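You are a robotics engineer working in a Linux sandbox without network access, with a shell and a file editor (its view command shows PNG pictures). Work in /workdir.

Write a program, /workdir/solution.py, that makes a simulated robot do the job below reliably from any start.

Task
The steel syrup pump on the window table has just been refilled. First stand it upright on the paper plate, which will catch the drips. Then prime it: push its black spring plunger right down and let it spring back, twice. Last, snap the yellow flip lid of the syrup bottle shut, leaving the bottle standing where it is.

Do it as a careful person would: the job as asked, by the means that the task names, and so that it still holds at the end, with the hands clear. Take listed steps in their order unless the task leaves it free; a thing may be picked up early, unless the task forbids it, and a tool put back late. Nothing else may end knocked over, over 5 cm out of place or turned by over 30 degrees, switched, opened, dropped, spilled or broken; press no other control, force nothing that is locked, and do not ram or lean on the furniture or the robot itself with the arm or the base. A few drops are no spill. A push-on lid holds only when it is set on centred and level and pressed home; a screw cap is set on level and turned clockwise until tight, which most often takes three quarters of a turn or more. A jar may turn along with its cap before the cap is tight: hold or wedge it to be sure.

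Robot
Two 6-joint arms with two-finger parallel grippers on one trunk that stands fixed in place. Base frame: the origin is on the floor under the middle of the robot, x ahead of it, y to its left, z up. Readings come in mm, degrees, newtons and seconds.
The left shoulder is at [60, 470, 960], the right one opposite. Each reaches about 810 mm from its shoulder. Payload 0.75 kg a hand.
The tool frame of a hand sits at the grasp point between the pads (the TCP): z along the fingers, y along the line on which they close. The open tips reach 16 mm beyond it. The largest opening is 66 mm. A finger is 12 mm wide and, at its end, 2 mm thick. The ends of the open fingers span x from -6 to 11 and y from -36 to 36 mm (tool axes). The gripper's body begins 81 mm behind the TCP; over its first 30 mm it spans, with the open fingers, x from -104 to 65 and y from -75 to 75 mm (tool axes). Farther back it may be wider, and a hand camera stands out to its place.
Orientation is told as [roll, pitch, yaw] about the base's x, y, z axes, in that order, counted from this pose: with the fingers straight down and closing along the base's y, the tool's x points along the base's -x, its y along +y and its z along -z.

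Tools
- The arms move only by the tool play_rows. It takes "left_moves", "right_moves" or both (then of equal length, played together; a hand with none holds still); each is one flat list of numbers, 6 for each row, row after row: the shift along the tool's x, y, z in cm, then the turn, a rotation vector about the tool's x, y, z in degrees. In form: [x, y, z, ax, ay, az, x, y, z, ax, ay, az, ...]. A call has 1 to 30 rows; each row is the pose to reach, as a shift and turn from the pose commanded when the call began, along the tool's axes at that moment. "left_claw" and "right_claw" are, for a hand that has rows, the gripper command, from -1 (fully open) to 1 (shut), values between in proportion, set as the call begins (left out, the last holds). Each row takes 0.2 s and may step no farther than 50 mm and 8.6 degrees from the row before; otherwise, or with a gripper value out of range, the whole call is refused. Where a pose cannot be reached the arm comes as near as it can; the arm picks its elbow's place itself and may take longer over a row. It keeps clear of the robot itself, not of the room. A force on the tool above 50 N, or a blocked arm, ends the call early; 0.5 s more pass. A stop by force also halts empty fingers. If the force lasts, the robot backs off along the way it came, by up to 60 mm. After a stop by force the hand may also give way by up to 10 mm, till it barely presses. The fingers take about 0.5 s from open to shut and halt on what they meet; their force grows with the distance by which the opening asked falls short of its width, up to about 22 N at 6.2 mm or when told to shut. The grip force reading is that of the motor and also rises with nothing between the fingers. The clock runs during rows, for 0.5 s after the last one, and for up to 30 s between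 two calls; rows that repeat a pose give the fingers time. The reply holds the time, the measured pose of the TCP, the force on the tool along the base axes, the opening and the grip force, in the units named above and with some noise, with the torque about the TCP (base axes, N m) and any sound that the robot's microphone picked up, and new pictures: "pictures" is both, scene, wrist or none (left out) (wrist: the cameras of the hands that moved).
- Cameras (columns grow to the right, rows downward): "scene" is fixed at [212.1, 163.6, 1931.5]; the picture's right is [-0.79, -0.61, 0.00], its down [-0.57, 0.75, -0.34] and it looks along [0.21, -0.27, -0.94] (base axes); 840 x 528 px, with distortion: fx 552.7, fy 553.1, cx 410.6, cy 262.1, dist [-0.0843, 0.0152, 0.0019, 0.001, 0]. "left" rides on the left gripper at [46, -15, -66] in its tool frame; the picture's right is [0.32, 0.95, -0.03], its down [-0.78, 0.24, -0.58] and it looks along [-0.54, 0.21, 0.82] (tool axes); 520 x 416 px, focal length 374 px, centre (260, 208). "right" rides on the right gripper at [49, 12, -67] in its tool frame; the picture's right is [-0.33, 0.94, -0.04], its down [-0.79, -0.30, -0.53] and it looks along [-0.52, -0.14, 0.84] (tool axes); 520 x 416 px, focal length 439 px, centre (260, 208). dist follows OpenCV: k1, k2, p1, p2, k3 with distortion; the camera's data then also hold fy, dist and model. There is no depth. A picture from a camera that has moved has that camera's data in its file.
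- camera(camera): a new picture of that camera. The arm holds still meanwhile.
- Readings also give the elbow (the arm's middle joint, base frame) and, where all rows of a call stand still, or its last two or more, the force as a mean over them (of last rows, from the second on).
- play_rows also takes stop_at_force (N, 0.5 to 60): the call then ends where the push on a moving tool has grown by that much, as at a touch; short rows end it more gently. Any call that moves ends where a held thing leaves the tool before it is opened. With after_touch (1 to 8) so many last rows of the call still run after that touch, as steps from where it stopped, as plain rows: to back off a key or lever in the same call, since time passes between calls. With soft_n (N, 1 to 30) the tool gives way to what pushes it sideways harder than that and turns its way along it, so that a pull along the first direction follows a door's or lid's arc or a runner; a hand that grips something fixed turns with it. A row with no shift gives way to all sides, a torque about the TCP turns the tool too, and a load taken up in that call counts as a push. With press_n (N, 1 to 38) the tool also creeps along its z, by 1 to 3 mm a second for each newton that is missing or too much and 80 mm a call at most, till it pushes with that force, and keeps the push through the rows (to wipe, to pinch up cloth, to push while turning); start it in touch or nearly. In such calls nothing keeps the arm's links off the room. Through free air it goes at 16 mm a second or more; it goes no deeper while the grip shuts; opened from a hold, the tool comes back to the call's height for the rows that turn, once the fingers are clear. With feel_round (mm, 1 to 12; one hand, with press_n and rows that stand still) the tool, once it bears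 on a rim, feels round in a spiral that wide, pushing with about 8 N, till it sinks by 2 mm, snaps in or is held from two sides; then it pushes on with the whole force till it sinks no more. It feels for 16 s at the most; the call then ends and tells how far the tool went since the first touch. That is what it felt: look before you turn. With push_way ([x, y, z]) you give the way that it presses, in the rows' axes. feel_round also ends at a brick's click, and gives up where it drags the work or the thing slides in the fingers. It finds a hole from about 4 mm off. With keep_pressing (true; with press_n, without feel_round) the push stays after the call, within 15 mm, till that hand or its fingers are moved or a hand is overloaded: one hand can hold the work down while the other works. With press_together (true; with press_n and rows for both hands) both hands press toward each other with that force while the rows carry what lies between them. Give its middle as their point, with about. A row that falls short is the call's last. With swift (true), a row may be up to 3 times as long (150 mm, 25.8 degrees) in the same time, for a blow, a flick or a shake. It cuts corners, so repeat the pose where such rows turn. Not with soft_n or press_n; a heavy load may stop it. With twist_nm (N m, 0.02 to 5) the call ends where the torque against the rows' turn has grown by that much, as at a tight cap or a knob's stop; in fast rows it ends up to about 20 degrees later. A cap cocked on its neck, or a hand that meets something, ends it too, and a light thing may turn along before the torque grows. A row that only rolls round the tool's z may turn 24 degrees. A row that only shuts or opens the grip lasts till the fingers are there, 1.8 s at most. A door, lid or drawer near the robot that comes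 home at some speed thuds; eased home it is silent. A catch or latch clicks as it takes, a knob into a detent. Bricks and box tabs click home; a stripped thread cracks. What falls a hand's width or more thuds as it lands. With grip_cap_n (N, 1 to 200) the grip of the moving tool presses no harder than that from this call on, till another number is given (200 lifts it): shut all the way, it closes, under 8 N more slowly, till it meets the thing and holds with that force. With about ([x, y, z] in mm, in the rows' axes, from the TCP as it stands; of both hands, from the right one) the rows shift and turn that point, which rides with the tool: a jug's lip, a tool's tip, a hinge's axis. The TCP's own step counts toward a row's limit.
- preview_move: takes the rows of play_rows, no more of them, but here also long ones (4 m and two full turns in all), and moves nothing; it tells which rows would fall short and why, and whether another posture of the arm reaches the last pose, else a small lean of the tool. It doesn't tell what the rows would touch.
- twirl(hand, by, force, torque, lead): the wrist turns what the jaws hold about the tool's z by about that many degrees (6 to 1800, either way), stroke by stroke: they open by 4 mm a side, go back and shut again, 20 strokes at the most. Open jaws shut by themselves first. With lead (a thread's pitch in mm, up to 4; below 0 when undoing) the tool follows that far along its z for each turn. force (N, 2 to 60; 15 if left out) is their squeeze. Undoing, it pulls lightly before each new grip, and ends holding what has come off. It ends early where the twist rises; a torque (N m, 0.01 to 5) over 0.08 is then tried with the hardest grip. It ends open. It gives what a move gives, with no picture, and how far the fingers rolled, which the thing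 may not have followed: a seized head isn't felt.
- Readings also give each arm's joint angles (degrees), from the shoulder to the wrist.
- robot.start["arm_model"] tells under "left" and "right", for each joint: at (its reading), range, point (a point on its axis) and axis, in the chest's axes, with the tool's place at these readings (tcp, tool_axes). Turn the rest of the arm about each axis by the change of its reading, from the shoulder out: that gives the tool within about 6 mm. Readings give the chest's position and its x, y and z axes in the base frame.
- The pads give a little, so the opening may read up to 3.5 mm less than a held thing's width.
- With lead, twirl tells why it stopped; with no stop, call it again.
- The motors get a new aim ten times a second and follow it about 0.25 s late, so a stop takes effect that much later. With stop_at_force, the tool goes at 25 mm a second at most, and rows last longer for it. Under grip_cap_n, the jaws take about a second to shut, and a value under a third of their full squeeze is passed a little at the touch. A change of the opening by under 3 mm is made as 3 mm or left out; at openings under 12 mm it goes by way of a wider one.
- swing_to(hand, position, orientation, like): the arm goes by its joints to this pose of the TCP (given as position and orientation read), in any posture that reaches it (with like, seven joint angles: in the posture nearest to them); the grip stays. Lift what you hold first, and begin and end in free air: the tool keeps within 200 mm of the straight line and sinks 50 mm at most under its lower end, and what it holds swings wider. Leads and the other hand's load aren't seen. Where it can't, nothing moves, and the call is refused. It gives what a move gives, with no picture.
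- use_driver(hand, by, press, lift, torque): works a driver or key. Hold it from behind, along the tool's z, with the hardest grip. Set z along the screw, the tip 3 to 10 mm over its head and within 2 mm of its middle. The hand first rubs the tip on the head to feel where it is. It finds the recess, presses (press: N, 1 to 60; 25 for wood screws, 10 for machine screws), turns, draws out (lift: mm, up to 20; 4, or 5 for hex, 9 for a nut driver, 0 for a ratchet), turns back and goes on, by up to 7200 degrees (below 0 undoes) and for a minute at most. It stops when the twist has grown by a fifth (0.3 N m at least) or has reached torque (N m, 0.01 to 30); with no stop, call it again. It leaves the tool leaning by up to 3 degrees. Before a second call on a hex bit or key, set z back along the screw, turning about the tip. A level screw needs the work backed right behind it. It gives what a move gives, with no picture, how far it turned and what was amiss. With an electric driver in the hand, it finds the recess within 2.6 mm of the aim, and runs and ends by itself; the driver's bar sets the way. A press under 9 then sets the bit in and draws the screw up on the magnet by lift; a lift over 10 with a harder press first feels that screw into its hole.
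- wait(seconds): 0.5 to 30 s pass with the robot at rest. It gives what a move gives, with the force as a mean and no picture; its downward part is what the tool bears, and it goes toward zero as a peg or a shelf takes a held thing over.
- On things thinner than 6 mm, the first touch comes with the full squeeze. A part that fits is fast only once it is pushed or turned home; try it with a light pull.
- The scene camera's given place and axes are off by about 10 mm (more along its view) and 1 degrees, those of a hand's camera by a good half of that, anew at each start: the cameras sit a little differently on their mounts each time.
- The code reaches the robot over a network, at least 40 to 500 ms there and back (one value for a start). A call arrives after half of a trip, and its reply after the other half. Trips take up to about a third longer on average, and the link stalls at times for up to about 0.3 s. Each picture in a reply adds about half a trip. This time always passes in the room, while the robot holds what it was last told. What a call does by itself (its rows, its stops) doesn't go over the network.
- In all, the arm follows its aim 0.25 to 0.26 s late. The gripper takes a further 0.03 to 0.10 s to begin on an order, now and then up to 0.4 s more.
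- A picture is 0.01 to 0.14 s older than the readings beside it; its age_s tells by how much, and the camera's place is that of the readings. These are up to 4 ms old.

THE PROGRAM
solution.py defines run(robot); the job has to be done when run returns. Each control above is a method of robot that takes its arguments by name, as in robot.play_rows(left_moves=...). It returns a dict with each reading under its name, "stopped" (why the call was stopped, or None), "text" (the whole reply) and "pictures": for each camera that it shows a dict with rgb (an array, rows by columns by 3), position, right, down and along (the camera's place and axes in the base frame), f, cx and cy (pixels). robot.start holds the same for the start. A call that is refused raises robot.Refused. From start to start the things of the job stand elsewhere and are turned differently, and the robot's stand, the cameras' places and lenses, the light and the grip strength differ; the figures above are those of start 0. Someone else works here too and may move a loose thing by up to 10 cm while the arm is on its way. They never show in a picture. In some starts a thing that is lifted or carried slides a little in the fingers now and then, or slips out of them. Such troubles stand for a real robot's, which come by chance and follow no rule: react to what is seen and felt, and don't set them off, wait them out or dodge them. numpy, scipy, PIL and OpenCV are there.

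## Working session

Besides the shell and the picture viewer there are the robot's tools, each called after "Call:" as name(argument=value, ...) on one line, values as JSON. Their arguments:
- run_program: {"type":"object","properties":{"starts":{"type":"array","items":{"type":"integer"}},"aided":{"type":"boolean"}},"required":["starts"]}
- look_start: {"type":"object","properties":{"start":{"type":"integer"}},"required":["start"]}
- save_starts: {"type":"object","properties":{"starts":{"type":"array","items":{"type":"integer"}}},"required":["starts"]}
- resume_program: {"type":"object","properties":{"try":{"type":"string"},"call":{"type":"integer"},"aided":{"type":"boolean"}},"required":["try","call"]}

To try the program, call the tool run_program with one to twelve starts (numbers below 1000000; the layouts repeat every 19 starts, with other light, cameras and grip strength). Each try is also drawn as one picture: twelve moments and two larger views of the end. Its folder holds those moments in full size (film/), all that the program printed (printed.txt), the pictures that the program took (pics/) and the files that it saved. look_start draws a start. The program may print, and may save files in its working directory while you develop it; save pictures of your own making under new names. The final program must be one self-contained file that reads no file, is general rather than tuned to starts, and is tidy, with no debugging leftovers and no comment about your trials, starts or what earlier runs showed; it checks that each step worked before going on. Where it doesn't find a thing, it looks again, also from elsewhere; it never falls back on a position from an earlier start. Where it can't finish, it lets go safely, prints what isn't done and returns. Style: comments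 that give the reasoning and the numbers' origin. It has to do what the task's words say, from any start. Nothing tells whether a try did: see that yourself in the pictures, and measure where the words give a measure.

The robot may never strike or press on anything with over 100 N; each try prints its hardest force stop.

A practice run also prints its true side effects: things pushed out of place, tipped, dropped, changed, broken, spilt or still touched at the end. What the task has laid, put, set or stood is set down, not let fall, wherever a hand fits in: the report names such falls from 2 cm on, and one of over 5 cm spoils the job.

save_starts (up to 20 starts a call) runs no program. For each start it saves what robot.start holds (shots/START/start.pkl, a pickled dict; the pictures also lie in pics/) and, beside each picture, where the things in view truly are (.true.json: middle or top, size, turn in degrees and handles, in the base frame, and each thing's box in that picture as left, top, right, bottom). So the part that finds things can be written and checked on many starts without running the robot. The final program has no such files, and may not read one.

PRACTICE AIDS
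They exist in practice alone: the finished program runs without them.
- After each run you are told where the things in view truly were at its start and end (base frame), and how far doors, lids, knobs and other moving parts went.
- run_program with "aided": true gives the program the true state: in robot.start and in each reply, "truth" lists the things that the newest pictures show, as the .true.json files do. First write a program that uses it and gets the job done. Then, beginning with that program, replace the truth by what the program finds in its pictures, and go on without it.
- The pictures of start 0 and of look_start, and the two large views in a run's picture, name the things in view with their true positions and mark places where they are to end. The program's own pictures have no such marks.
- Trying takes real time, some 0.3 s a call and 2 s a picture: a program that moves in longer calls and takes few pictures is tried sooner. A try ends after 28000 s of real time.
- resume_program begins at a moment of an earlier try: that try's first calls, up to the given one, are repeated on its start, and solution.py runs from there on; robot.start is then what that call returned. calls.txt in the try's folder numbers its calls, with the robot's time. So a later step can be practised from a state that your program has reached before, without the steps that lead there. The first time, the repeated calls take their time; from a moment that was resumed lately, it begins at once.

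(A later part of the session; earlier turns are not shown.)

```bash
    def move(self, position, axes, step=12.0, load=None):
        """In a straight line, by about step millimetres a row."""
        path = [self.joints(pose) for pose in between((self.position, self.axes), (position, axes), step)]
        self.follow(path, load)

    def settle(self, position, axes, within=2.0, step=12.0):
        """Move, and make up for what friction has kept back."""
        for _ in range(4):
            self.move(position, axes, step)
            if np.linalg.norm(position - self.position) < within:
                return
        if np.linalg.norm(position - self.position) > within + 6:
            raise Trouble(f"something holds the {self.side} hand back")

    def grip(self, claw):
        self.play([self.aim] * 4, claw)

    def snapshot(self):
        """The hand camera's picture, with the camera's stated place in tool axes."""
        picture = self.robot.camera(camera=self.side)["pictures"][self.side]
        view = View(picture)
        return View(picture, (view.position - self.position) @ self.axes, self.axes.T @ view.axes)

    def look(self):
        """A view from the hand's camera, placed where it truly sits, less the fingers."""
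        picture = self.robot.camera(camera=self.side)["pictures"][self.side]
        view = View(picture, self.position + self.axes @ self.mount[0], self.axes @ self.mount[1])
        for side in (-1, 1):
            finger = finger_corners(self.opening - 2, side, (-1, 60))
            view.free[view.covered_by(self.position + finger @ self.axes.T)] = 0
        keep("hand", view, self)
        return view

    def calibrate(self):
        """Find the camera's mount.  Part closed, both fingers are sure to be in view."""
        for opening in (48.0, 58.0, 40.0):
            self.grip(1 - 2 * opening / WIDEST)
            view = self.snapshot()
            position, axes, quality = fit_mount(view, self.opening)
            dbg("mount", self.side, position, quality)
            self.mount = (position, axes) if quality > 0.7 else (view.position, view.axes)
            if quality > 0.7:
                break
        self.grip(OPEN)

    def viewpoint(self, target, axes, distance):
        """Where the tool shows target from that distance, between the open fingers."""
        camera = self.mount[0]
        sight = unit(np.array([2.0, 0.0, TIP_Z]) - camera)
        return target - axes @ (camera + distance * sight)


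'''
open('src/e_arm.py','w').write(s)
s=open('src/a_head.py').read()
s=s.replace('''    """A step cannot be finished; the text says why."""
''','''    """A step has gone wrong; the text says how."""


class Stopped(Trouble):
    """The robot has ended a move early."""
''')
open('src/a_head.py','w').write(s)
E
cat > src/f_table.py <<'E'
# ---------------------------------------------------------------- what stands where

# Room to keep from a thing: one that the hand's own camera has just measured, and any other.
TIGHT, WIDE = 2.0, 20.0
# Someone may shift a thing by 10 cm; half as much again allows for our own errors.
STRAY = 150.0


def post_gap(points, top, radius):
    """Distance from an upright cylinder that stands on the table."""
    out, above = level_distance(points, top) - radius, points[..., 2] - top[2]
    return np.where((out > 0) & (above > 0), np.hypot(out, above), np.maximum(out, above))


def rod_gap(points, start, end, radius):
    span = end - start
    along = np.clip((points - start) @ span / (span @ span), 0, 1)
    return np.linalg.norm(points - start - along[..., None] * span, axis=-1) - radius


def outlet(pump):
    return pump.top + SPOUT_LENGTH * heading(pump.spout) - SPOUT_DEPTH * UP


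def pump_gap(balls, pump):
    centres, radii = balls
    gaps = [post_gap(centres, pump.top, NECK_FOOT[0]),
            post_gap(centres, pump.top - 62 * UP, PUMP_RADIUS),
            rod_gap(centres, pump.top - SPOUT_DEPTH * UP, outlet(pump), 5),
            rod_gap(centres, outlet(pump), outlet(pump) - 15 * UP, 8)]
    return (np.min(gaps, axis=0) - radii).min()


def round_hinge(bottle, angle, radius):
    """A point in the lid's plane of swing; angle 0 lies over the cap, 90 above the hinge."""
    return bottle.cap + bottle.size * about_z(bottle.hinge) @ (HINGE + about_y(angle) @ [-radius, 0, 0])


def bottle_gap(balls, bottle):
    centres, radii = balls
    lid = round_hinge(bottle, bottle.angle + 12, CAP_RADIUS + 2)
    gaps = [post_gap(centres, bottle.cap, BOTTLE_RADIUS * bottle.size),
            np.linalg.norm(centres - lid, axis=-1) - (CAP_RADIUS + 3) * bottle.size]
    return (np.min(gaps, axis=0) - radii).min()


class Table:
    """The things as they were last seen, and the arms' ways between them."""

    def __init__(self, robot, arms):
        self.robot, self.arms = robot, arms
        self.plate = self.pump = self.bottle = None
        self.offset = np.zeros(3)       # the scene camera's error, once a hand has measured it

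    @property
    def height(self):
        return self.plate[2] - PLATE_HEIGHT

    def scene(self):
        picture = self.robot.camera(camera="scene")["pictures"]["scene"]
        view = View(picture, np.add(picture["position"], self.offset))
        keep("scene", view)
        return view

    def update(self, view, names=("plate", "pump", "bottle")):
        """Look for things in a view; returns the names of those that it does not show."""
        missing = []
        for name in names:
            if name == "plate":
                found = (find_plate(view, view.middle(USUAL_TABLE + PLATE_HEIGHT), 700, 15)
                         if self.plate is None else find_plate(view, self.plate, STRAY, 0.5))
            elif self.plate is None:                  # the plate tells the table's height
                found = None
            elif name == "pump":
                near, reach = (self.plate, 420) if self.pump is None else (self.pump.top, 2 * STRAY)
                found = find_pump(view, at_height(near, self.height + PUMP_HEIGHT), reach, 3)
            else:
                near, reach = (self.plate, 420) if self.bottle is None else (self.bottle.cap, STRAY)
                found = find_bottle(view, at_height(near, self.height), reach, 3)
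            if found is None:
                missing.append(name)
            else:
                setattr(self, name, found)
        return missing

    def survey(self, names=("plate", "pump", "bottle")):
        """Find things with the arms out of the way, and failing that from the hands."""
        for arm in self.arms:
            self.travel(arm, PARKED)
        missing = self.update(self.scene(), names)
        for arm in self.arms:
            for waist in (-35, -70, 35, 70):
                if missing:
                    self.travel(arm, np.r_[waist, PARKED[1:]])
                    missing = self.update(arm.look(), self.update(self.scene(), missing))
            self.travel(arm, PARKED)
        if missing:
            raise Trouble("cannot see the " + " or the ".join(missing))

    def align(self, shift):
        """Move the scene camera, and all that it has seen, by its measured error."""
        self.offset = self.offset + shift
        self.plate = self.plate + shift
        self.pump = self.pump._replace(top=self.pump.top + shift)
        self.bottle = self.bottle._replace(cap=self.bottle.cap + shift)

    def room(self, balls, pump_margin=WIDE, bottle_margin=WIDE, pump=None):
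        """The least room to spare between the balls and the things, beyond the margins."""
        centres, radii = balls
        gaps = [(centres[..., 2] - radii).min() - WIDE
                - (USUAL_TABLE + PLATE_HEIGHT if self.plate is None else self.plate[2])]
        if self.pump is None or self.bottle is None:        # they might stand anywhere
            return gaps[0] - PUMP_HEIGHT
        return min(*gaps, pump_gap(balls, pump or self.pump) - pump_margin,
                   bottle_gap(balls, self.bottle) - bottle_margin)

    def travel(self, arm, goal):
        """Go to a posture by the joints, with the shoulder raised as far as the things ask."""
        if np.abs(goal - arm.q).max() < 3:
            return
        ways = []
        for lift in (0, 8, 16, 25, 35):
            up = lift * np.eye(6)[1]
            path = []
            for start, end in itertools.pairwise([arm.q, arm.q - up, goal - up, goal]):
                # About as many millimetres does the hand go for a degree of each joint.
                path += ramp(start, end, int(np.linalg.norm((end - start) * [10, 10, 7, 4, 4, 4]) / 25) + 1)
            balls, radii = arm.balls(path, WIDEST)
            rooms = np.array([self.room((centres, radii)) for centres in balls])
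            # Both ends may be tight, so it is the whole way's lack of room that counts.
            ways.append((np.sum(np.maximum(50 - rooms, 0) ** 2) + 20 * lift, lift, path))
        dbg("travel", arm.side, goal, [(round(w[0]), w[1]) for w in ways])
        arm.follow(min(ways)[2], load=0)


E
cat > src/g_job.py <<'E'
# ---------------------------------------------------------------- the pump onto the plate

# Only the neck fits between the fingers.  It tapers upward, so they end up under the
# knob, where the pump hangs plumb and cannot slide through.
GRIP_DEPTH, HANG_DEPTH = 38.0, 30.0       # of the tool below the knob's top: at first, and then
PUMP_WEIGHT = 10.0                        # from the joints' sag with the full pump
CARRY_HEIGHT = PLATE_HEIGHT + 14.0        # of the pump's foot: just over the rim
# The spout reaches almost to the rim, so the pump stands this far back from the middle.
SET_BACK = 14.0
# The pump is as much as the arm bears: wrist and elbow lift it, but the shoulder can only
# hold or lower it.  So the fingers start dipped, and lift by coming up to about level.
# Tipped higher they would meet the pump's shoulder, and steeper they would shed the knob.
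GRIP_DIPS, CARRY_DIPS = (12, 18), (-2, 5, 12)
FAR, NEAR = 250.0, 135.0                  # the camera's distances for finding and for measuring

Carry = namedtuple("Carry", "merit path pump")


def grip_point(pump, axes):
    """The pads' middle, 3 mm above the tool's axis, goes just past the neck's axis."""
    return pump.top - GRIP_DEPTH * UP + axes @ [-3, 0, 3]


def backed_out(position, axes):
    """From a grip on the neck, straight back till the fingertips are clear of the knob."""
    return position - 50 * heading(azimuth_of(axes[:, 2]))


def plan_carry(table, arm, start, spout, target):
    """The best level way from the posture start to over target, or None."""
    position, axes = arm.pose(start)
    first = azimuth_of(axes[:, 2])
    side = np.sign(wrapped(first - arm.bearing(position)))
    ways = []
    # Where the plate is nearer than the pump, the hand swings aside instead of drawing in.
    for swing, dip in itertools.product(range(12, 100, 5), CARRY_DIPS):
        last = first + wrapped(arm.bearing(target) + side * swing - first)
        place = target - SET_BACK * heading(spout + last - first)
        pump = Pump(at_height(place, table.height + PUMP_HEIGHT), spout + last - first, 0)
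        axes = hand_axes(last, dip)
        down = grip_point(pump, axes)
        end = arm.joints((at_height(down, position[2]), axes))
        leaving = [arm.joints((point, axes)) for point in (down, backed_out(down, axes))]
        if end[1] < start[1] - 0.3 or not allowed([end] + leaving):
            continue
        count = int(level_distance(position, place) / 35 + abs(last - first) / 20) + 1
        turns = ramp(0, last - first, count)
        path = [arm.tipped(q, first + turned, position[2]) for q, turned in zip(ramp(start, end, count), turns)]
        dips = [-np.degrees(np.arcsin(arm.pose(q)[1][2, 2])) for q in path]
        if not allowed(path) or min(dips) < CARRY_DIPS[0] - 4:
            continue
        carried = np.array([arm.pose(q)[0] + [-60 * UP, -120 * UP, 90 * heading(spout + turned) + 10 * UP]
                            for q, turned in zip(path, turns)]), [PUMP_RADIUS, PUMP_RADIUS, 20]
        room = min(bottle_gap(balls, table.bottle) for balls in
                   (carried, arm.balls(path, 30), arm.balls(leaving, WIDEST))) - WIDE
        if room > -WIDE / 2:
            ways.append(Carry(min(room, 25) - abs(last - first) / 10 - swing / 10 - abs(dip) / 4
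                              - max(45 - end[2], 0), path, pump))
    return max(ways, key=lambda way: way.merit, default=None)


def plan_grip(table, pump, target):
    """The arm and the hand's axes with which the pump is best taken to target, or None."""
    ways = []
    for arm, swing, dip in itertools.product(table.arms, (-60, -45, -33, -23, -15, 15, 23, 33, 45, 60), GRIP_DIPS):
        azimuth = arm.bearing(pump.top) + swing
        axes = hand_axes(azimuth, dip)
        point = grip_point(pump, axes)
        path = [arm.joints((p, axes)) for p in (arm.viewpoint(point, axes, FAR), backed_out(point, axes), point)]
        # The spout must not come down on a finger when the pump settles in the grip.
        spout_room = abs(wrapped(pump.spout - azimuth + 180)) - 55
        room = min(table.room(arm.balls(path, WIDEST), TIGHT, WIDE / 2, pump), spout_room / 4)
        if allowed(path) and room > 0:
            lifted = arm.tipped(path[-1], azimuth, pump.top[2] - HANG_DEPTH + CARRY_HEIGHT)
            carry = plan_carry(table, arm, lifted, pump.spout, target)
            if carry:
                merit = carry.merit + 3 * min(room, 6) - abs(abs(swing) - 23) / 10 - dip / 4 - max(45 - path[-1][2], 0)
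                ways.append((merit, arm, axes, swing, dip, room, carry))
    best = max(ways, key=lambda way: way[0], default=None)
    dbg("grip plan", len(ways), best and (best[1].side, best[0], best[3:6], best[6].merit, best[6].path[-1]))
    return best and best[1:3]


def measure_pump(table, arm, axes, depth, distance, reach):
    """Look at the pump from the hand, aiming depth below the knob's top; returns its shift."""
    arm.move(arm.viewpoint(table.pump.top - depth * UP, axes, distance), axes)
    pump = find_pump(arm.look(), table.pump.top, reach, reach / 5, table.pump.spout)
    if pump is None:
        raise Trouble("the pump is not where it was seen")
    return pump


def approach_pump(table, arm, axes, depth):
    """Bring the hand close to the pump, and measure the pump from there."""
    planned = table.pump
    table.travel(arm, arm.joints((arm.viewpoint(planned.top - depth * UP, axes, FAR), axes)))
    seen = measure_pump(table, arm, axes, depth, FAR, 70)
    if "pump" not in table.update(table.scene()):
        if level_distance(table.pump.top, planned.top) > 20 or abs(wrapped(table.pump.spout - planned.spout)) > 15:
            raise Trouble("the pump has been moved")
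        table.align(seen.top - table.pump.top)
    table.pump = seen
    table.pump = measure_pump(table, arm, axes, depth, NEAR, 20)
    if table.pump.lean > 12:
        raise Trouble("the pump does not stand upright")


def holds_pump(arm):
    """The neck is 28 to 40 mm thick, and the pads give by up to 3.5 mm."""
    return 2 * NECK_TOP[0] - 5 < arm.opening < 2 * NECK_FOOT[0] + 2


def bear(arm, q, height, load=None):
    """Go to a posture with the pump; the wrist makes up for any sag of the shoulder."""
    azimuth = azimuth_of(arm.pose(q)[1][:, 2])
    for _ in range(3):
        goal = arm.tipped(np.r_[q[0], max(q[1], arm.q[1]), q[2:]], azimuth, height)
        arm.follow(ramp(arm.q, goal, int(np.linalg.norm(arm.pose(goal)[0] - arm.position) / 7) + 2), load)
        show(arm, "bear")
        if not holds_pump(arm):
            raise Trouble("the pump has slipped from the fingers")
        if arm.position[2] > height - 5:
            return
        load = None
    raise Trouble("the pump is too heavy to keep above the plate's rim")


def set_down(table, arm):
    """Lower the pump till it stands, let go and draw the hand back."""
    if holds_pump(arm):
        standing = at_height(arm.position, table.height + PUMP_HEIGHT - HANG_DEPTH)
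        # The tool is level with the shoulder, so that joint alone takes it straight down.
        drop = np.degrees((arm.position[2] - standing[2]) / level_distance(arm.position, arm.shoulder))
        goal = arm.q + drop * np.eye(6)[1]
        arm.follow(ramp(arm.q, goal, 10))
        show(arm, "lowered")
        arm.follow([goal + 0.3 * np.eye(6)[1]], load=0)
        show(arm, "unloaded")
    arm.grip(OPEN)
    show(arm, "opened")
    arm.move(backed_out(arm.position, arm.axes) + 3 * UP, arm.axes, 6, load=2)
    show(arm, "backed")


def move_pump(table):
    plan = plan_grip(table, table.pump, table.plate)
    if plan is None:
        raise Trouble("no arm can take the pump to the plate")
    arm, axes = plan
    approach_pump(table, arm, axes, GRIP_DEPTH)
    point = grip_point(table.pump, axes)
    arm.settle((point + 3 * backed_out(point, axes)) / 4, axes, 3)
    show(arm, "entry")
    try:
        arm.settle(point, axes, step=6)
        show(arm, "at")
        arm.look()
        arm.grip(SHUT)
        show(arm, "shut")
        if not holds_pump(arm):
            raise Trouble("the fingers have missed the pump's neck")
        height = table.pump.top[2] - HANG_DEPTH + CARRY_HEIGHT
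        bear(arm, arm.q, height, PUMP_WEIGHT)
        for _ in range(3):
            plate = table.plate
            carry = plan_carry(table, arm, arm.q, table.pump.spout, plate)
            if carry is None:
                raise Trouble("the plate is out of this grip's reach")
            for q in carry.path:
                bear(arm, q, height)
            table.pump = carry.pump
            table.update(table.scene(), ["plate"])
            if level_distance(plate, table.plate) < 8:
                break
    finally:
        set_down(table, arm)


def stands_on_plate(table):
    """On the plate's flat middle, with the outlet inside the rim."""
    dbg("on plate", level_distance(table.pump.top, table.plate), level_distance(outlet(table.pump), table.plate))
    return (level_distance(table.pump.top, table.plate) < 28
            and level_distance(outlet(table.pump), table.plate) < PLATE_RADIUS - 15)


def place_pump(table):
    table.survey()
    if not stands_on_plate(table):
        move_pump(table)
        table.survey(["plate", "pump"])
        if not stands_on_plate(table):
            raise Trouble("the pump is not in the middle of the plate")


# ---------------------------------------------------------------- pressing

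# With shut fingers dipped by over 20 degrees, this is their lowest point (tool axes).
FINGERTIP = np.array([TIP_LOW, 0.0, TIP_Z - 1])


def press(arm, deepest, enough):
    """Push straight down, 3 N more at a time, till enough(heights of the fingertip) says so.

    The soft joints would let the tip wander and tip the thing over, so each step also
    steers it back over its spot.  Returns those heights, with the hand back at its start.
    """
    start, axes = arm.position, arm.axes
    heights = []
    try:
        for _ in range(16):
            arm.follow([arm.joints((at_height(start, arm.position[2] - 1), axes))], push=3)
            heights.append((arm.position + arm.axes @ FINGERTIP)[2])
            show(arm, "press", heights[-1] - deepest, (arm.position - start)[:2])
            if enough(heights) or heights[-1] < deepest or np.linalg.norm(arm.force) > 44:
                break
    finally:
        arm.move(start, axes, 6, load=0)
        arm.settle(start, axes, 4)
        show(arm, "released")
    return heights


def plan_plunger(table):
    """The arm and the hand's axes for the plunger: the nearer the shoulder, the stiffer."""
    top, ways = table.pump.top, []
    for arm, swing, dip in itertools.product(table.arms, (-60, -45, -30, -18, 18, 30, 45, 60), (24, 30, 38, 48)):
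        axes = hand_axes(arm.bearing(top) + swing, dip)
        touch = top - axes @ FINGERTIP
        path = [arm.joints((p, axes)) for p in (arm.viewpoint(top, axes, FAR), touch + 25 * UP, touch + 8 * UP)]
        room = table.room(arm.balls(path, 0), -WIDE, WIDE)
        if allowed(path) and room > 0:
            merit = (min(room, 20) + dip / 2 - abs(swing) / 6 - max(55 - min(q[2] for q in path), 0)
                     - level_distance(top, arm.shoulder) / 4)
            ways.append((merit, arm, axes, swing, dip, room, path[-1]))
    if not ways:
        raise Trouble("no arm reaches the plunger")
    best = max(ways, key=lambda way: way[0])
    dbg("plunger plan", best[1].side, best[3:])
    return best[1:3]


def prime_pump(table, strokes):
    arm, axes = plan_plunger(table)
    approach_pump(table, arm, axes, 15)
    while len(strokes) < 2:
        top = table.pump.top
        arm.grip(SHUT)
        arm.settle(top + 25 * UP - axes @ FINGERTIP, axes, 6)
        arm.settle(top + 10 * UP - axes @ FINGERTIP, axes, 3)
        heights = press(arm, top[2] - STROKE - 15, lambda h: False)
        strokes.append(top[2] - heights[-1])
        arm.grip(OPEN)
        table.pump = measure_pump(table, arm, axes, 15, NEAR, 20)


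# ---------------------------------------------------------------- the lid

# The middle of the shut fingers' end (tool axes) is led round the hinge at this radius.
PADDLE, SWEEP_RADIUS = np.array([3.0, 0.0, 10.0]), 34.0


def sweep_points(bottle, axes):
    """The tool's way: in from the side under the open lid, then round the hinge till over the cap."""
    first = bottle.angle + 55
    under = round_hinge(bottle, first, SWEEP_RADIUS + 8)
    beside = under - 40 * heading(azimuth_of(axes[:, 2]))
    arc = [round_hinge(bottle, angle, SWEEP_RADIUS) for angle in ramp(first, 55, int(first / 30))]
    return [point - axes @ PADDLE for point in [beside + 40 * UP, beside, under] + arc]


def plan_lid(table):
    """The arm and the hand's axes for the lid: the fingers lie about along its hinge."""
    bottle, ways = table.bottle, []
    for arm, side, skew, dip in itertools.product(table.arms, (-1, 1), (60, 75, 90, 105), (30, 40, 50)):
        axes = hand_axes(bottle.hinge + side * skew, dip)
        points = [arm.viewpoint(bottle.cap, axes, FAR)] + sweep_points(bottle, axes)
        path = [arm.joints((point, axes)) for point in points]
        room = table.room(arm.balls(path, WIDEST), WIDE, -np.inf)
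        if allowed(path) and np.ptp(np.array(path)[:, 3]) < 90 and room > 0:
            merit = (min(room, 30) - abs(skew - 80) / 3 - dip / 2 - max(55 - min(q[2] for q in path), 0)
                     - level_distance(bottle.cap, arm.shoulder) / 20)
            ways.append((merit, arm, axes, side * skew, dip, room, path[-1]))
    if not ways:
        raise Trouble("no arm reaches the lid")
    best = max(ways, key=lambda way: way[0])
    dbg("lid plan", best[1].side, best[3:])
    return best[1:3]


def measure_bottle(table, arm, axes, distance, reach):
    last = table.bottle
    arm.move(arm.viewpoint(last.cap + 10 * (UP + heading(last.hinge)), axes, distance), axes)
    if arm.opening < WIDEST - 3:
        arm.grip(OPEN)
    bottle = find_bottle(arm.look(), at_height(last.cap, table.height), reach, 8, last.hinge)
    if bottle is None:
        raise Trouble("the bottle is not where it was seen")
    table.bottle = bottle
    show(arm, "Lseen", bottle.cap)


def shut_lid(table):
    table.survey(["bottle"])
    arm, axes = plan_lid(table)
    table.travel(arm, arm.joints((arm.viewpoint(table.bottle.cap, axes, FAR), axes)))
    measure_bottle(table, arm, axes, FAR, 70)
    measure_bottle(table, arm, axes, NEAR + 20, 25)
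    if table.bottle.angle > 25:
        arm.grip(SHUT)
        for point in sweep_points(table.bottle, axes):
            arm.settle(point, axes, 3, 6)
            show(arm, "Lsweep", arm.position - point)
        arm.move(arm.position + 25 * UP, axes)
        measure_bottle(table, arm, axes, NEAR + 20, 25)
    if table.bottle.angle > 45:
        raise Trouble("the lid has not come down")
    spot = round_hinge(table.bottle, 0, CAP_RADIUS + 4) + LID_THICKNESS * UP
    arm.grip(SHUT)
    arm.settle(spot + 35 * UP - axes @ FINGERTIP, axes, 6)
    arm.settle(spot + 15 * UP - axes @ FINGERTIP, axes)
    arm.heard = ""
    press(arm, spot[2] - 20, lambda _: "click" in arm.heard)
    measure_bottle(table, arm, axes, NEAR + 20, 25)
    if "click" not in arm.heard:
        raise Trouble("the lid has not clicked")


# ---------------------------------------------------------------- the job

def run(robot):
    arms = [Arm(robot, "left"), Arm(robot, "right")]
    table = Table(robot, arms)
    for arm in arms:
        arm.calibrate()
    strokes = []
    place_pump(table)
    prime_pump(table, strokes)
    shut_lid(table)
    for arm in arms:
        table.travel(arm, PARKED)
E
python3 - <<'E'
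s=open('/workdir/src/a_head.py').read()
s=s.replace("BOTTLE_HEIGHT, CAP_RADIUS, CAP_HEIGHT = 162.0, 18.5, 15.0\nLID_THICKNESS = 9.0","BOTTLE_HEIGHT, BOTTLE_RADIUS = 162.0, 35.0\nCAP_RADIUS, CAP_HEIGHT, LID_THICKNESS = 18.5, 15.0, 9.0")
open('/workdir/src/a_head.py','w').write(s)
s=open('/workdir/src/b_view.py').read()
s=s.replace('''    def pixel_size(''','''    def middle(self, height):
        """Where the camera's axis meets that height."""
        return self.position + self.axes[:, 2] * (height - self.position[2]) / self.axes[2, 2]

    def pixel_size(''')
open('/workdir/src/b_view.py','w').write(s)
s=open('/workdir/dev/v1.py').read().replace("find_bottle(v,pl+142*UP,420,8)","find_bottle(v,pl-20*UP,420,3)").replace("420,5)","420,3)").replace("DBG[-1][3],","DBG[-2][3],DBG[-1][3],")
open('/workdir/dev/v1.py','w').write(s)
E
cat > dev/dbg.py <<'E'


import pickle as _pickle
np.set_printoptions(precision=1,suppress=True,linewidth=250,legacy='1.25')
_LOG=[]; _OUT=[]; _T={}
def _r(x):
    if isinstance(x,(float,np.floating)): return round(float(x),2)
    if isinstance(x,(tuple,list)): return [_r(y) for y in x]
    if isinstance(x,np.ndarray): return np.round(x,1 if np.abs(x).max()>2 else 2).tolist()
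    return x
def dbg(*a): _OUT.append(' '.join(str(_r(x)).replace(',','') for x in (_T.get('t',0),)+a))
def truth(n): return _T.get(n)
_N=('maple syrup pump','maple syrup pump head','paper plate','cane syrup bottle','cane syrup bottle flip lid')
def note(tag,**k): _LOG.append(('note',dict(k,tag=tag),{}))
def keep(tag,v,arm=None,**k):
    note(tag,picture=v.picture,position=v.position,axes=v.axes,tool=None if arm is None else (arm.position,arm.axes),opening=None if arm is None else arm.opening,side=None if arm is None else arm.side,
         truth={n:truth(n) for n in _N},t=_T.get('t',0),**k)
def show(a,tag,*more):
    p,h,pl,b,l=[truth(n) for n in _N]; s=()
    if tag[0]=='L' or (tag in('press','released') and b and level_distance(a.position,np.array(b['centre']))<80):
        if b and l: s=(l['now'],b['centre'][:2],b['foot_top_z'][1],b['tilt'],b['yaw'])
    elif p and h: s=(h['now'],np.array(h['handles'][0])-a.position,p['foot_top_z'][0]-pl['foot_top_z'][0],p['tilt'])
    dbg(tag,*more,'p',a.position,'e',(a.q-a.joints(a.aim))[1:5],'F',a.force.round().astype(int),a.opening,'|',*s)
class _Log:
    def __init__(s,robot):
        s.r=robot; s.start=robot.start; s.Refused=robot.Refused; _LOG.clear(); _OUT.clear(); _T.clear(); s.add('start',{},robot.start)
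    def add(s,n,k,o):
        _LOG.append((n,k,o)); _T['t']=o.get('time_s',_T.get('t'))
        for t in o.get('truth') or []:
            old=_T.get(t['name'])
            if old and t['name'] in(_N[2],_N[3]) and np.linalg.norm(np.subtract(old['centre'],t['centre']))>8: dbg('   MOVED',t['name'],old['centre'],t['centre'],old['yaw'],t['yaw'])
            _T[t['name']]=t
        extra={a:b for a,b in o.items() if a in('stopped','heard') and b}
        if extra: dbg('   !!',str(extra)[:130])
    def __getattr__(s,n):
        f=getattr(s.r,n)
        def g(**k):
            o=f(**k); s.add(n,k,o); return o
        return g
_run=run
def run(robot):
    try: _run(_Log(robot))
    finally: _pickle.dump(_LOG,open('log.pkl','wb')); open('dbg.txt','w').write('\n'.join(_OUT)+'\n')
E
echo 'cd /workdir; cat src/*.py dev/dbg.py > solution.py' > dev/mk.sh; sh dev/mk.sh; python3 dev/v1.py | tail -12
cat > dev/p1.py <<'E'
exec(open('/workdir/dev/lib.py').read())
np.set_printoptions(precision=0,legacy='1.25')
import time
def world(s):
    T={}
    for k in range(s,76,19):
        for f in glob.glob(f'shots/{k}/pics/*.true.json'): T.update({t['name']:t for t in json.load(open(f))['things']})
    st=pickle.load(open(f'shots/{s}/start.pkl','rb')); arms=[Arm(Fake(st),x) for x in('left','right')]
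    for a,y in zip(arms,(-14,12)): a.mount=np.array([48.,y,-66]),None
    t=Table(None,arms); t.plate=at_height(np.array(T['paper plate']['centre']),790)
    t.pump=Pump(at_height(np.array(T['maple syrup pump']['centre']),1004),T['maple syrup pump']['yaw']-90,0)
    if 'cane syrup bottle' in T and 'cane syrup bottle flip lid' in T:
        b=T['cane syrup bottle']; l=T['cane syrup bottle flip lid']
        t.bottle=Bottle(np.r_[b['centre'][:2],770+b['size'][2]],b['size'][2]/162,azimuth_of(l['axis'])-90,l['now'])
    else: t.bottle=Bottle(np.array([392.,-635,932]),1,-51,109)
    return t
if __name__=='__main__':
  for s in range(19):
    t=world(s); DBG.clear(); t0=time.time()
    g=plan_grip(t,t.pump,t.plate)
    if not g: print(s,'no grip'); continue
    a,ax=g; q=a.joints((grip_point(t.pump,ax),ax)); c=plan_carry(t,a,a.tipped(q,azimuth_of(ax[:,2]),1008),t.pump.spout,t.plate); t.pump=c.pump
    d=DBG[-1]; print(s,d[1],d[2][0][0],np.array(d[2][2]),q,c.path[-1],round(c.merit),round(wrapped(c.pump.spout)),end=' ')
    for f in(plan_plunger,plan_lid):
        try: f(t); d=DBG[-1]; print('|',d[1][0],np.array(d[2][:3]),d[2][3][2:5],end=' ')
        except Trouble as e: print(e,end=' ')
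    print(round(time.time()-t0,1))
E
python3 dev/p1.py | sed 's/\. / /g; s/\.\]/]/g; s/  */ /g'
```

```text
10 -57.0 111.0
31 [ 21.2 -12.8  -8.2  -4.5   3.7  -0.5   0.    1.7  -0.6   3.6   0.2 167.8 -47.1   1.    0.9   0.8   0.7   1.9   0.8]
32 -7.0 116.0
48 -50.0 108.0
105 -50.0 111.0
124 -51.0 109.0
143 -49.0 110.0
mean [ 1.04 -0.1   0.44 -0.41  0.06 -0.81  0.22  0.93  0.24  0.15  0.41  2.2  -3.    1.    0.89  0.93  0.76  2.24  0.87] 
std [14.83 10.64 11.19  2.95  1.82  0.3   1.42  0.48  2.56  2.88  3.68 19.62  6.79  0.    0.04  0.05  0.08  0.23  0.05] 
min [-31.49 -20.6  -22.42  -8.74  -4.35  -1.49  -2.     0.11  -5.01  -7.11  -7.11 -14.18 -47.12   0.98   0.81   0.76   0.58   1.7    0.77] 
max [ 40.13  25.2   32.09   5.48   4.31  -0.1    4.     2.78   7.49   8.97  11.8  167.83  10.97   1.     0.98   0.99   0.92   2.8    0.99]
0 20 r [23 12 8] [ 12 17 121 129 47 32] [ 37 35 90 154 40 21] 23 6 | r [-18 38 27] [ 68 -32 37] | l [-75 30 39] [116 -98 24] 1.6
1 12 l [-23 12 8] [ -41 47 66 -105 32 -65] [-13 48 65 -95 84 -67] 15 -107 | l [18 48 27] [76 22 44] | l [-75 30 61] [138 -85 46] 0.5
2 11 l [-23 12 8] [ -40 43 73 -110 33 -59] [-10 47 66 -95 84 -66] 16 -154 | l [18 48 27] [77 23 44] | l [-75 30 60] [131 -74 61] 0.5
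3 30 r [23 12 8] [ 28 27 105 125 41 39] [ 47 55 52 139 24 39] 23 27 | l [-18 48 27] [ 78 -23 44] | l [-75 30 43] [134 -83 46] 1.0
4 17 r [-23 12 8] [ 48 27 104 -125 41 -39] [ 55 58 45 -129 23 -49] 21 -45 | l [18 48 26] [76 22 44] | l [-75 30 36] [132 -83 47] 0.5
5 20 r [23 12 8] [ 13 19 119 128 46 33] [ 39 35 90 154 40 21] 23 5 | r [-18 38 27] [ 68 -32 37] | l [-75 30 40] [ 120 -112 20] 1.6
6 20 r [23 12 8] [ 17 18 120 129 46 32] [ 36 40 81 150 37 26] 23 65 | r [-18 38 27] [ 57 -29 41] | l [-75 30 72] [116 -85 40] 1.3
7 10 r [-23 12 6] [ 36 16 123 -129 48 -31] [ 45 36 88 -150 40 -24] 12 -71 | r [-18 38 27] [ 66 -32 37] | l [-75 30 47] [111 -94 26] 0.9
8 20 r [23 12 8] [ 26 33 94 121 38 45] [ 43 60 41 127 21 51] 19 79 | l [-18 38 27] [ 75 -35 35] | l [-75 30 56] [130 -86 41] 0.5
9 23 r [23 12 8] [ 25 23 112 127 44 36] [ 44 52 58 144 26 34] 23 -12 | l [-18 38 27] [ 77 -36 34] | l [-75 30 52] [128 -82 48] 1.0
10 11 r [23 12 8] [-79 18 119 129 46 33] [-53 19 119 154 53 17] 22 39 | r [-18 48 27] [ 92 -25 40] | r [75 30 25] [130 72 64] 1.1
11 10 r [23 12 6] [ 12 17 122 129 47 32] [ 36 37 86 150 39 25] 23 152 | r [-18 38 27] [ 63 -31 38] | l [-60 30 22] [ 119 -108 12] 0.8
12 18 r [23 12 8] [ -8 13 128 129 49 29] [ 18 27 104 154 47 20] 23 67 | r [-18 48 27] [ 74 -22 45] | r [60 30 43] [119 120 13] 1.7
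13 20 r [23 12 8] [ -1 23 112 127 44 36] [ 23 38 85 153 38 23] 23 -1 | r [-18 38 27] [ 61 -30 39] | l [-60 30 46] [ 73 -52 22] 1.4
14 25 r [23 12 8] [ 30 28 102 125 41 40] [ 45 57 47 133 23 45] 23 72 | l [18 48 27] [72 22 46] | l [-75 30 58] [135 -83 51] 0.8
15 20 r [23 12 8] [ 21 20 117 128 45 33] [ 41 43 74 150 33 26] 23 10 | l [-18 38 27] [ 67 -32 37] | l [-75 30 40] [121 -86 43] 1.2
16 15 r [23 12 8] [ 19 17 121 129 47 32] [ 40 43 74 146 34 30] 23 113 | l [-18 38 27] [ 65 -31 38] | l [-75 30 43] [127 -95 36] 0.9
17 4 r [60 12 8] [ 9 34 90 85 76 57] [ 37 45 71 145 33 31] 20 143 | l [-18 30 28] [ 60 -42 32] | l [-75 30 39] [120 -86 42] 0.3
18 11 r [-15 12 8] [ 28 12 131 -145 45 -21] [ 42 33 93 -151 42 -23] 12 -59 | r [-18 38 27] [ 72 -34 35] | l [-75 30 43] [100 -85 29] 1.0
```

```bash
cd /workdir && ls . src dev runs && wc -l src/*.py && cat src/a_head.py src/b_view.py src/c_fingers.py
```

```text
.:
dev
pics
runs
shots
solution.py
src
start0

dev:
dbg.py
e1.py
e2.py
e3.py
e4.py
e5.py
e6.py
e7.py
e8.py
ecommon.py
f1.py
f2.py
k1.py
k2.py
k3.py
lib.py
mk.sh
mont.py
old_arm.py
p1.py
rect.py
v0.py
v1.py
v2.py
v3.py
v4.py
xlib.py

runs:
002_start0
003_start0
007_start0
008_start0
008_start13
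008_start5
009_start0
010_start0
011_start0
012_start0

src:
a_head.py
b_view.py
c_fingers.py
d_things.py
e_arm.py
f_table.py
g_job.py
   99 src/a_head.py
  148 src/b_view.py
   44 src/c_fingers.py
  176 src/d_things.py
  201 src/e_arm.py
  135 src/f_table.py
  340 src/g_job.py
 1143 total
"""Stand the syrup pump on the plate, prime it twice, and snap the bottle's lid shut.

The arms' readings and the cameras' mounts are each off by up to a centimetre, which
is more than the pump's neck or the lid forgive.  So the scene camera only says roughly
where things are; each hand camera is first lined up with its own fingers, and then
measures a thing from close by, in the posture in which the hand will touch it.

Units: mm, degrees, newtons; base frame unless said otherwise.
"""
import itertools
from collections import namedtuple

import cv2
import numpy as np
from scipy.spatial.transform import Rotation

UP = np.array([0.0, 0.0, 1.0])

# The pump's outline, fitted to close pictures: (radius, height from the top of the knob).
PUMP_HEIGHT, PUMP_RADIUS = 234.0, 55.0
KNOB_TOP, KNOB_FOOT = (17.2, -0.7), (18.0, -18.3)
NECK_TOP, NECK_FOOT = (14.2, -34.4), (19.9, -56.7)
SHOULDER, BODY_TOP = (52.5, -64.4), (PUMP_RADIUS, -69.0)
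PUMP_PROFILE = [KNOB_TOP, KNOB_FOOT, (4.5, -18.4), (4.5, -34.3), NECK_TOP, NECK_FOOT, SHOULDER, BODY_TOP]
SPOUT_LENGTH, SPOUT_DEPTH = 100.0, 10.0
STROKE = 13.0                # the plunger's travel, a little less than its bare stem

# A 9-inch paper plate.
PLATE_RADIUS, PLATE_HEIGHT = 117.5, 20.0

# A bottle of middle size; real ones are up to a tenth larger or smaller all over.
BOTTLE_HEIGHT, BOTTLE_RADIUS = 162.0, 35.0
CAP_RADIUS, CAP_HEIGHT, LID_THICKNESS = 18.5, 15.0, 9.0
HINGE = np.array([CAP_RADIUS, 0.0, 1.0])      # from the middle of the cap's top

# A dining table; the real height is taken from the pictures.
USUAL_TABLE = 770.0


class Trouble(Exception):
    """A step has gone wrong; the text says how."""


class Stopped(Trouble):
    """The robot has ended a move early."""


# ---------------------------------------------------------------- geometry

def unit(v):
    return v / np.linalg.norm(v, axis=-1, keepdims=True)


def heading(azimuth):
    """Level unit vector(s) for azimuth(s) in degrees."""
    a = np.radians(azimuth)
    return np.stack([np.cos(a), np.sin(a), np.zeros_like(a)], axis=-1)


def azimuth_of(v):
    return np.degrees(np.arctan2(v[1], v[0]))


def wrapped(angle):
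    return (angle + 180) % 360 - 180


def at_height(point, height):
    return np.r_[point[:2], height]


def level_distance(a, b):
    return np.linalg.norm((a - b)[..., :2], axis=-1)


def turn(rotation_vector):
    return Rotation.from_rotvec(rotation_vector, degrees=True).as_matrix()


def turn_vector(matrix):
    return Rotation.from_matrix(matrix).as_rotvec(degrees=True)


def about_y(angle):
    c, s = np.cos(np.radians(angle)), np.sin(np.radians(angle))
    return np.array([[c, 0, s], [0, 1, 0], [-s, 0, c]])


def about_z(angle):
    c, s = np.cos(np.radians(angle)), np.sin(np.radians(angle))
    return np.array([[c, -s, 0], [s, c, 0], [0, 0, 1]])


def grid(*spans):
    """All points of a lattice, given as (half width, step) for each axis."""
    ticks = [np.arange(-half, half + step / 2, step) for half, step in spans]
    return np.stack(np.meshgrid(*ticks, indexing="ij"), axis=-1).reshape(-1, len(spans))


# ---------------------------------------------------------------- pictures

def sample(image, pixels):
    """Bilinear lookup at pixels of any leading shape; 0 outside the picture."""
    flat = pixels.reshape(-1, 2).astype(np.float32)
    count = len(flat)
    flat = np.pad(flat, ((0, 1024 - count % 1024), (0, 0))).reshape(-1, 1024, 2)  # remap wants 2-D
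    values = cv2.remap(image, flat, None, cv2.INTER_LINEAR)
    return values.reshape(-1, *image.shape[2:])[:count].reshape(pixels.shape[:-1] + image.shape[2:])


def edge_field(image):
    """Edge direction as (cos, sin) of the doubled angle, whatever the edge's contrast."""
    gy, gx = np.gradient(image, axis=(0, 1))
    strength = (gx * gx + gy * gy).sum(axis=2)
    floor = 6 * np.percentile(strength, 35) + 5e-5           # the camera's grain
    field = np.dstack([(gx * gx - gy * gy).sum(axis=2), (2 * gx * gy).sum(axis=2)])
    return field / (strength + floor)[..., None]


class View:
    """A picture with its camera; the columns of axes are right, down and along."""

    def __init__(self, picture, position=None, axes=None):
        self.picture = picture
        self.position = np.array(picture["position"] if position is None else position, float)
        if axes is None:
            axes = np.column_stack([picture[key] for key in ("right", "down", "along")])
        self.axes = axes
        self.rgb = cv2.GaussianBlur(np.asarray(picture["rgb"], np.float32) / 255, (0, 0), 0.8)
        # The root lifts the edges among dark things (fingers, knob, table).
        self.tone = np.sqrt(self.rgb + 0.02)
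        self.grey = self.tone.min(axis=2)
        self.free = np.pad(np.ones(np.subtract(self.grey.shape, 8), np.float32), 4)
        self.edges = {}

    def project(self, points):
        p = self.picture
        local = (points - self.position) @ self.axes
        depth = np.maximum(local[..., 2], 1.0)
        x, y = local[..., 0] / depth, local[..., 1] / depth
        if p.get("dist") is not None:
            k1, k2, p1, p2, k3 = p["dist"]
            r2 = np.minimum(x * x + y * y, 1.5)      # the polynomial folds back far outside
            gain = 1 + r2 * (k1 + r2 * (k2 + r2 * k3))
            x, y = (x * gain + 2 * p1 * x * y + p2 * (r2 + 2 * x * x),
                    y * gain + 2 * p2 * x * y + p1 * (r2 + 2 * y * y))
        return np.stack([p["cx"] - 0.5 + p["f"] * x,
                         p["cy"] - 0.5 + p.get("fy", p["f"]) * y], axis=-1)

    def shows(self, pixels):
        return sample(self.free, pixels) > 0.5

    def covered_by(self, corners):
        """The pixels that a convex body covers."""
        hull = cv2.convexHull(np.round(self.project(corners) * 8).astype(np.int32))
        return cv2.fillConvexPoly(np.zeros(self.grey.shape, np.uint8), hull, 1, shift=3) > 0

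    def values(self, image, points, shifts):
        """The image's values at the points, one row for each shift of them."""
        return sample(image, self.project(points + shifts[:, None]))

    def middle(self, height):
        """Where the camera's axis meets that height."""
        return self.position + self.axes[:, 2] * (height - self.position[2]) / self.axes[2, 2]

    def pixel_size(self, point):
        """Millimetres per pixel at that point."""
        return (point - self.position) @ self.axes[:, 2] / self.picture["f"]

    def normals(self, points, tangents):
        along = unit(self.project(points + 0.1 * tangents) - self.project(points) + 1e-9)
        return np.stack([-along[..., 1], along[..., 0]], axis=-1)

    def agreement(self, points, tangents, shifts, blur):
        """For each shift of an outline, how well the picture's edges run along it."""
        nx, ny = self.normals(points + shifts.mean(axis=0), tangents).T
        if blur not in self.edges:
            self.edges[blur] = cv2.GaussianBlur(edge_field(self.tone), (0, 0), blur)
        field = self.values(self.edges[blur], points, shifts)
        return (field[..., 0] * (nx * nx - ny * ny) + field[..., 1] * 2 * nx * ny).mean(axis=1)

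    def nearest_edges(self, points, tangents, reach):
        """Across an outline, the best edge within reach pixels: places, normals, weights."""
        pixels, normals = self.project(points), self.normals(points, tangents)
        steps = np.arange(-reach - 1, reach + 1.1, 0.5)
        line = pixels[:, None] + steps[:, None] * normals[:, None]
        side = normals[:, None, ::-1] * [1, -1]
        profile = sum(sample(self.tone, line + k * side) for k in (-1.5, 0, 1.5)) / 3
        slope = np.linalg.norm(profile[:, 2:] - profile[:, :-2], axis=2)
        before, here, after = slope[:, :-2], slope[:, 1:-1], slope[:, 2:]
        steps = steps[2:-2]
        merit = np.where((here >= before) & (here > after), here / (here + 0.03), 0)
        best = np.argmax(merit * np.exp(-0.5 * (steps / reach) ** 2), axis=1)
        pick = np.arange(len(points)), best
        vertex = (before - after)[pick] / np.minimum((before - 2 * here + after)[pick], -1e-9)
        offsets = steps[best] + 0.25 * np.clip(vertex, -1, 1)
        inside = self.shows(line[:, 0]) & self.shows(line[:, -1])
        weights = np.clip(3 * merit[pick] - 0.6, 0, 1) * inside   # grain alone stays under 0.2
        return pixels + offsets[:, None] * normals, normals, weights


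def narrowing(first):
    """Search widths in pixels for the rounds of a fit."""
    return np.round(np.geomspace(first, 2, 6)).tolist() + [2]


def fit_outline(views, outline, start, spread, prior=None, reaches=narrowing(8)):
    """Fit a model's parameters to the edges in one or more views.

    outline(parameters, view) gives points, their tangents and whether each can be seen.
    spread is how far each parameter is expected to lie from its prior.  Returns the
    parameters and the share of the visible outline that lies on an edge.
    """
    x = np.array(start, float)
    prior = x.copy() if prior is None else np.array(prior, float)
    spread = np.array(spread, float)
    for reach in reaches:
        rows, gaps, weights, visible = [], [], [], []
        for view in views:
            points, tangents, seen = outline(x, view)
            edges, normals, weight = view.nearest_edges(points, tangents, reach)
            pixels = view.project(points)
            nudged = [view.project(outline(x + step, view)[0]) for step in np.diag(spread * 1e-3)]
            rows.append(((np.array(nudged) - pixels) * normals).sum(axis=2).T * 1e3)
            gaps.append(((edges - pixels) * normals).sum(axis=1))
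            weights.append(weight * seen)
            visible.append(seen & view.shows(pixels))
        rows, gaps, weights, visible = map(np.concatenate, (rows, gaps, weights, visible))
        step = np.zeros(len(x))
        for _ in range(4):
            # Stray edges are weighted down; the 1/4 says that neighbours err together.
            w = weights / (1 + ((gaps - rows @ step) / (reach / 3)) ** 2) / 4
            step = np.linalg.solve((rows.T * w) @ rows + np.eye(len(x)),
                                   (rows.T * w) @ gaps + (prior - x) / spread)
        x += step * spread
    on_edge = (np.abs(gaps - rows @ step) < 1.5) * weights
    return x, on_edge.sum() / max(visible.sum(), len(visible) / 4)


def segments(ends, count):
    """Points and tangents along straight edges, given as pairs of end points."""
    ends = np.array(ends, float)
    start, span = ends[:, :1], ends[:, 1:] - ends[:, :1]
    points = start + span * ((np.arange(count) + 0.5) / count)[:, None]
    return points.reshape(-1, 3), np.repeat(unit(span[:, 0]), count, axis=0)


# ---------------------------------------------------------------- the fingers

# A finger is a hollow wedge.  Its edges were fitted to hand-camera pictures (tool axes):
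# the end runs from x = -0.9 to 9.2 at z = 16.1, and the slopes are per mm back from it.
TIP_LOW, TIP_HIGH, TIP_Z, TIP_THICKNESS = -0.9, 9.2, 16.1, 1.3
SLOPE_LOW, SLOPE_HIGH, SLOPE_INNER, SLOPE_OUTER = -0.345, 0.203, 0.091, 0.437
HOLLOW_X, HOLLOW_BACK = 3.05, 18.3


def finger_edges(opening):
    """The fingers' edges that the hand's camera sees, in tool axes."""
    high = np.array([TIP_HIGH, opening / 2, TIP_Z])
    low = np.array([TIP_LOW, opening / 2, TIP_Z])
    outer = high + [0, TIP_THICKNESS, 0]
    hollow = np.array([HOLLOW_X, opening / 2 + SLOPE_INNER * HOLLOW_BACK, TIP_Z - HOLLOW_BACK])
    rising, falling = np.array([[SLOPE_HIGH, SLOPE_INNER, -1], [SLOPE_LOW, SLOPE_INNER, -1]])
    one = np.array([(high, low), (high, high + 36 * rising), (low, low + 36 * falling),
                    (outer, outer + 36 * np.array([SLOPE_HIGH, SLOPE_OUTER, -1])),
                    (hollow, hollow + 26 * rising), (hollow, hollow + 26 * falling)])
    return segments(np.concatenate([one, one * [1, -1, 1]]), 12)


def finger_corners(opening, side, backs):
    """The corners of one finger's cross sections, at these distances back from its end."""
    return np.array([(x, side * (opening / 2 + y), TIP_Z - back) for back in backs
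                     for x in (TIP_LOW + SLOPE_LOW * back, TIP_HIGH + SLOPE_HIGH * back)
                     for y in (0, TIP_THICKNESS + SLOPE_OUTER * back)])


def fit_mount(view, opening):
    """Where a hand's camera truly sits, from its fingers; view is given in tool axes."""
    points, tangents = finger_edges(opening)
    # Four times the stated error of the mount, which is largest along the view.
    shifts = grid((13, 1), (13, 1), (26, 2)) @ view.axes.T
    shift = shifts[view.agreement(points[::3], tangents[::3], shifts, 2.0).argmax()]

    def outline(x, _):
        moved = (points + x[:3] - view.position) @ turn(x[3:]).T + view.position
        return moved, tangents, np.ones(len(points), bool)

    x, quality = fit_outline([view], outline, np.r_[shift, 0, 0, 0], [5] * 3 + [0.5] * 3, np.zeros(6))
    return view.position - x[:3], turn(x[3:]).T @ view.axes, quality
```

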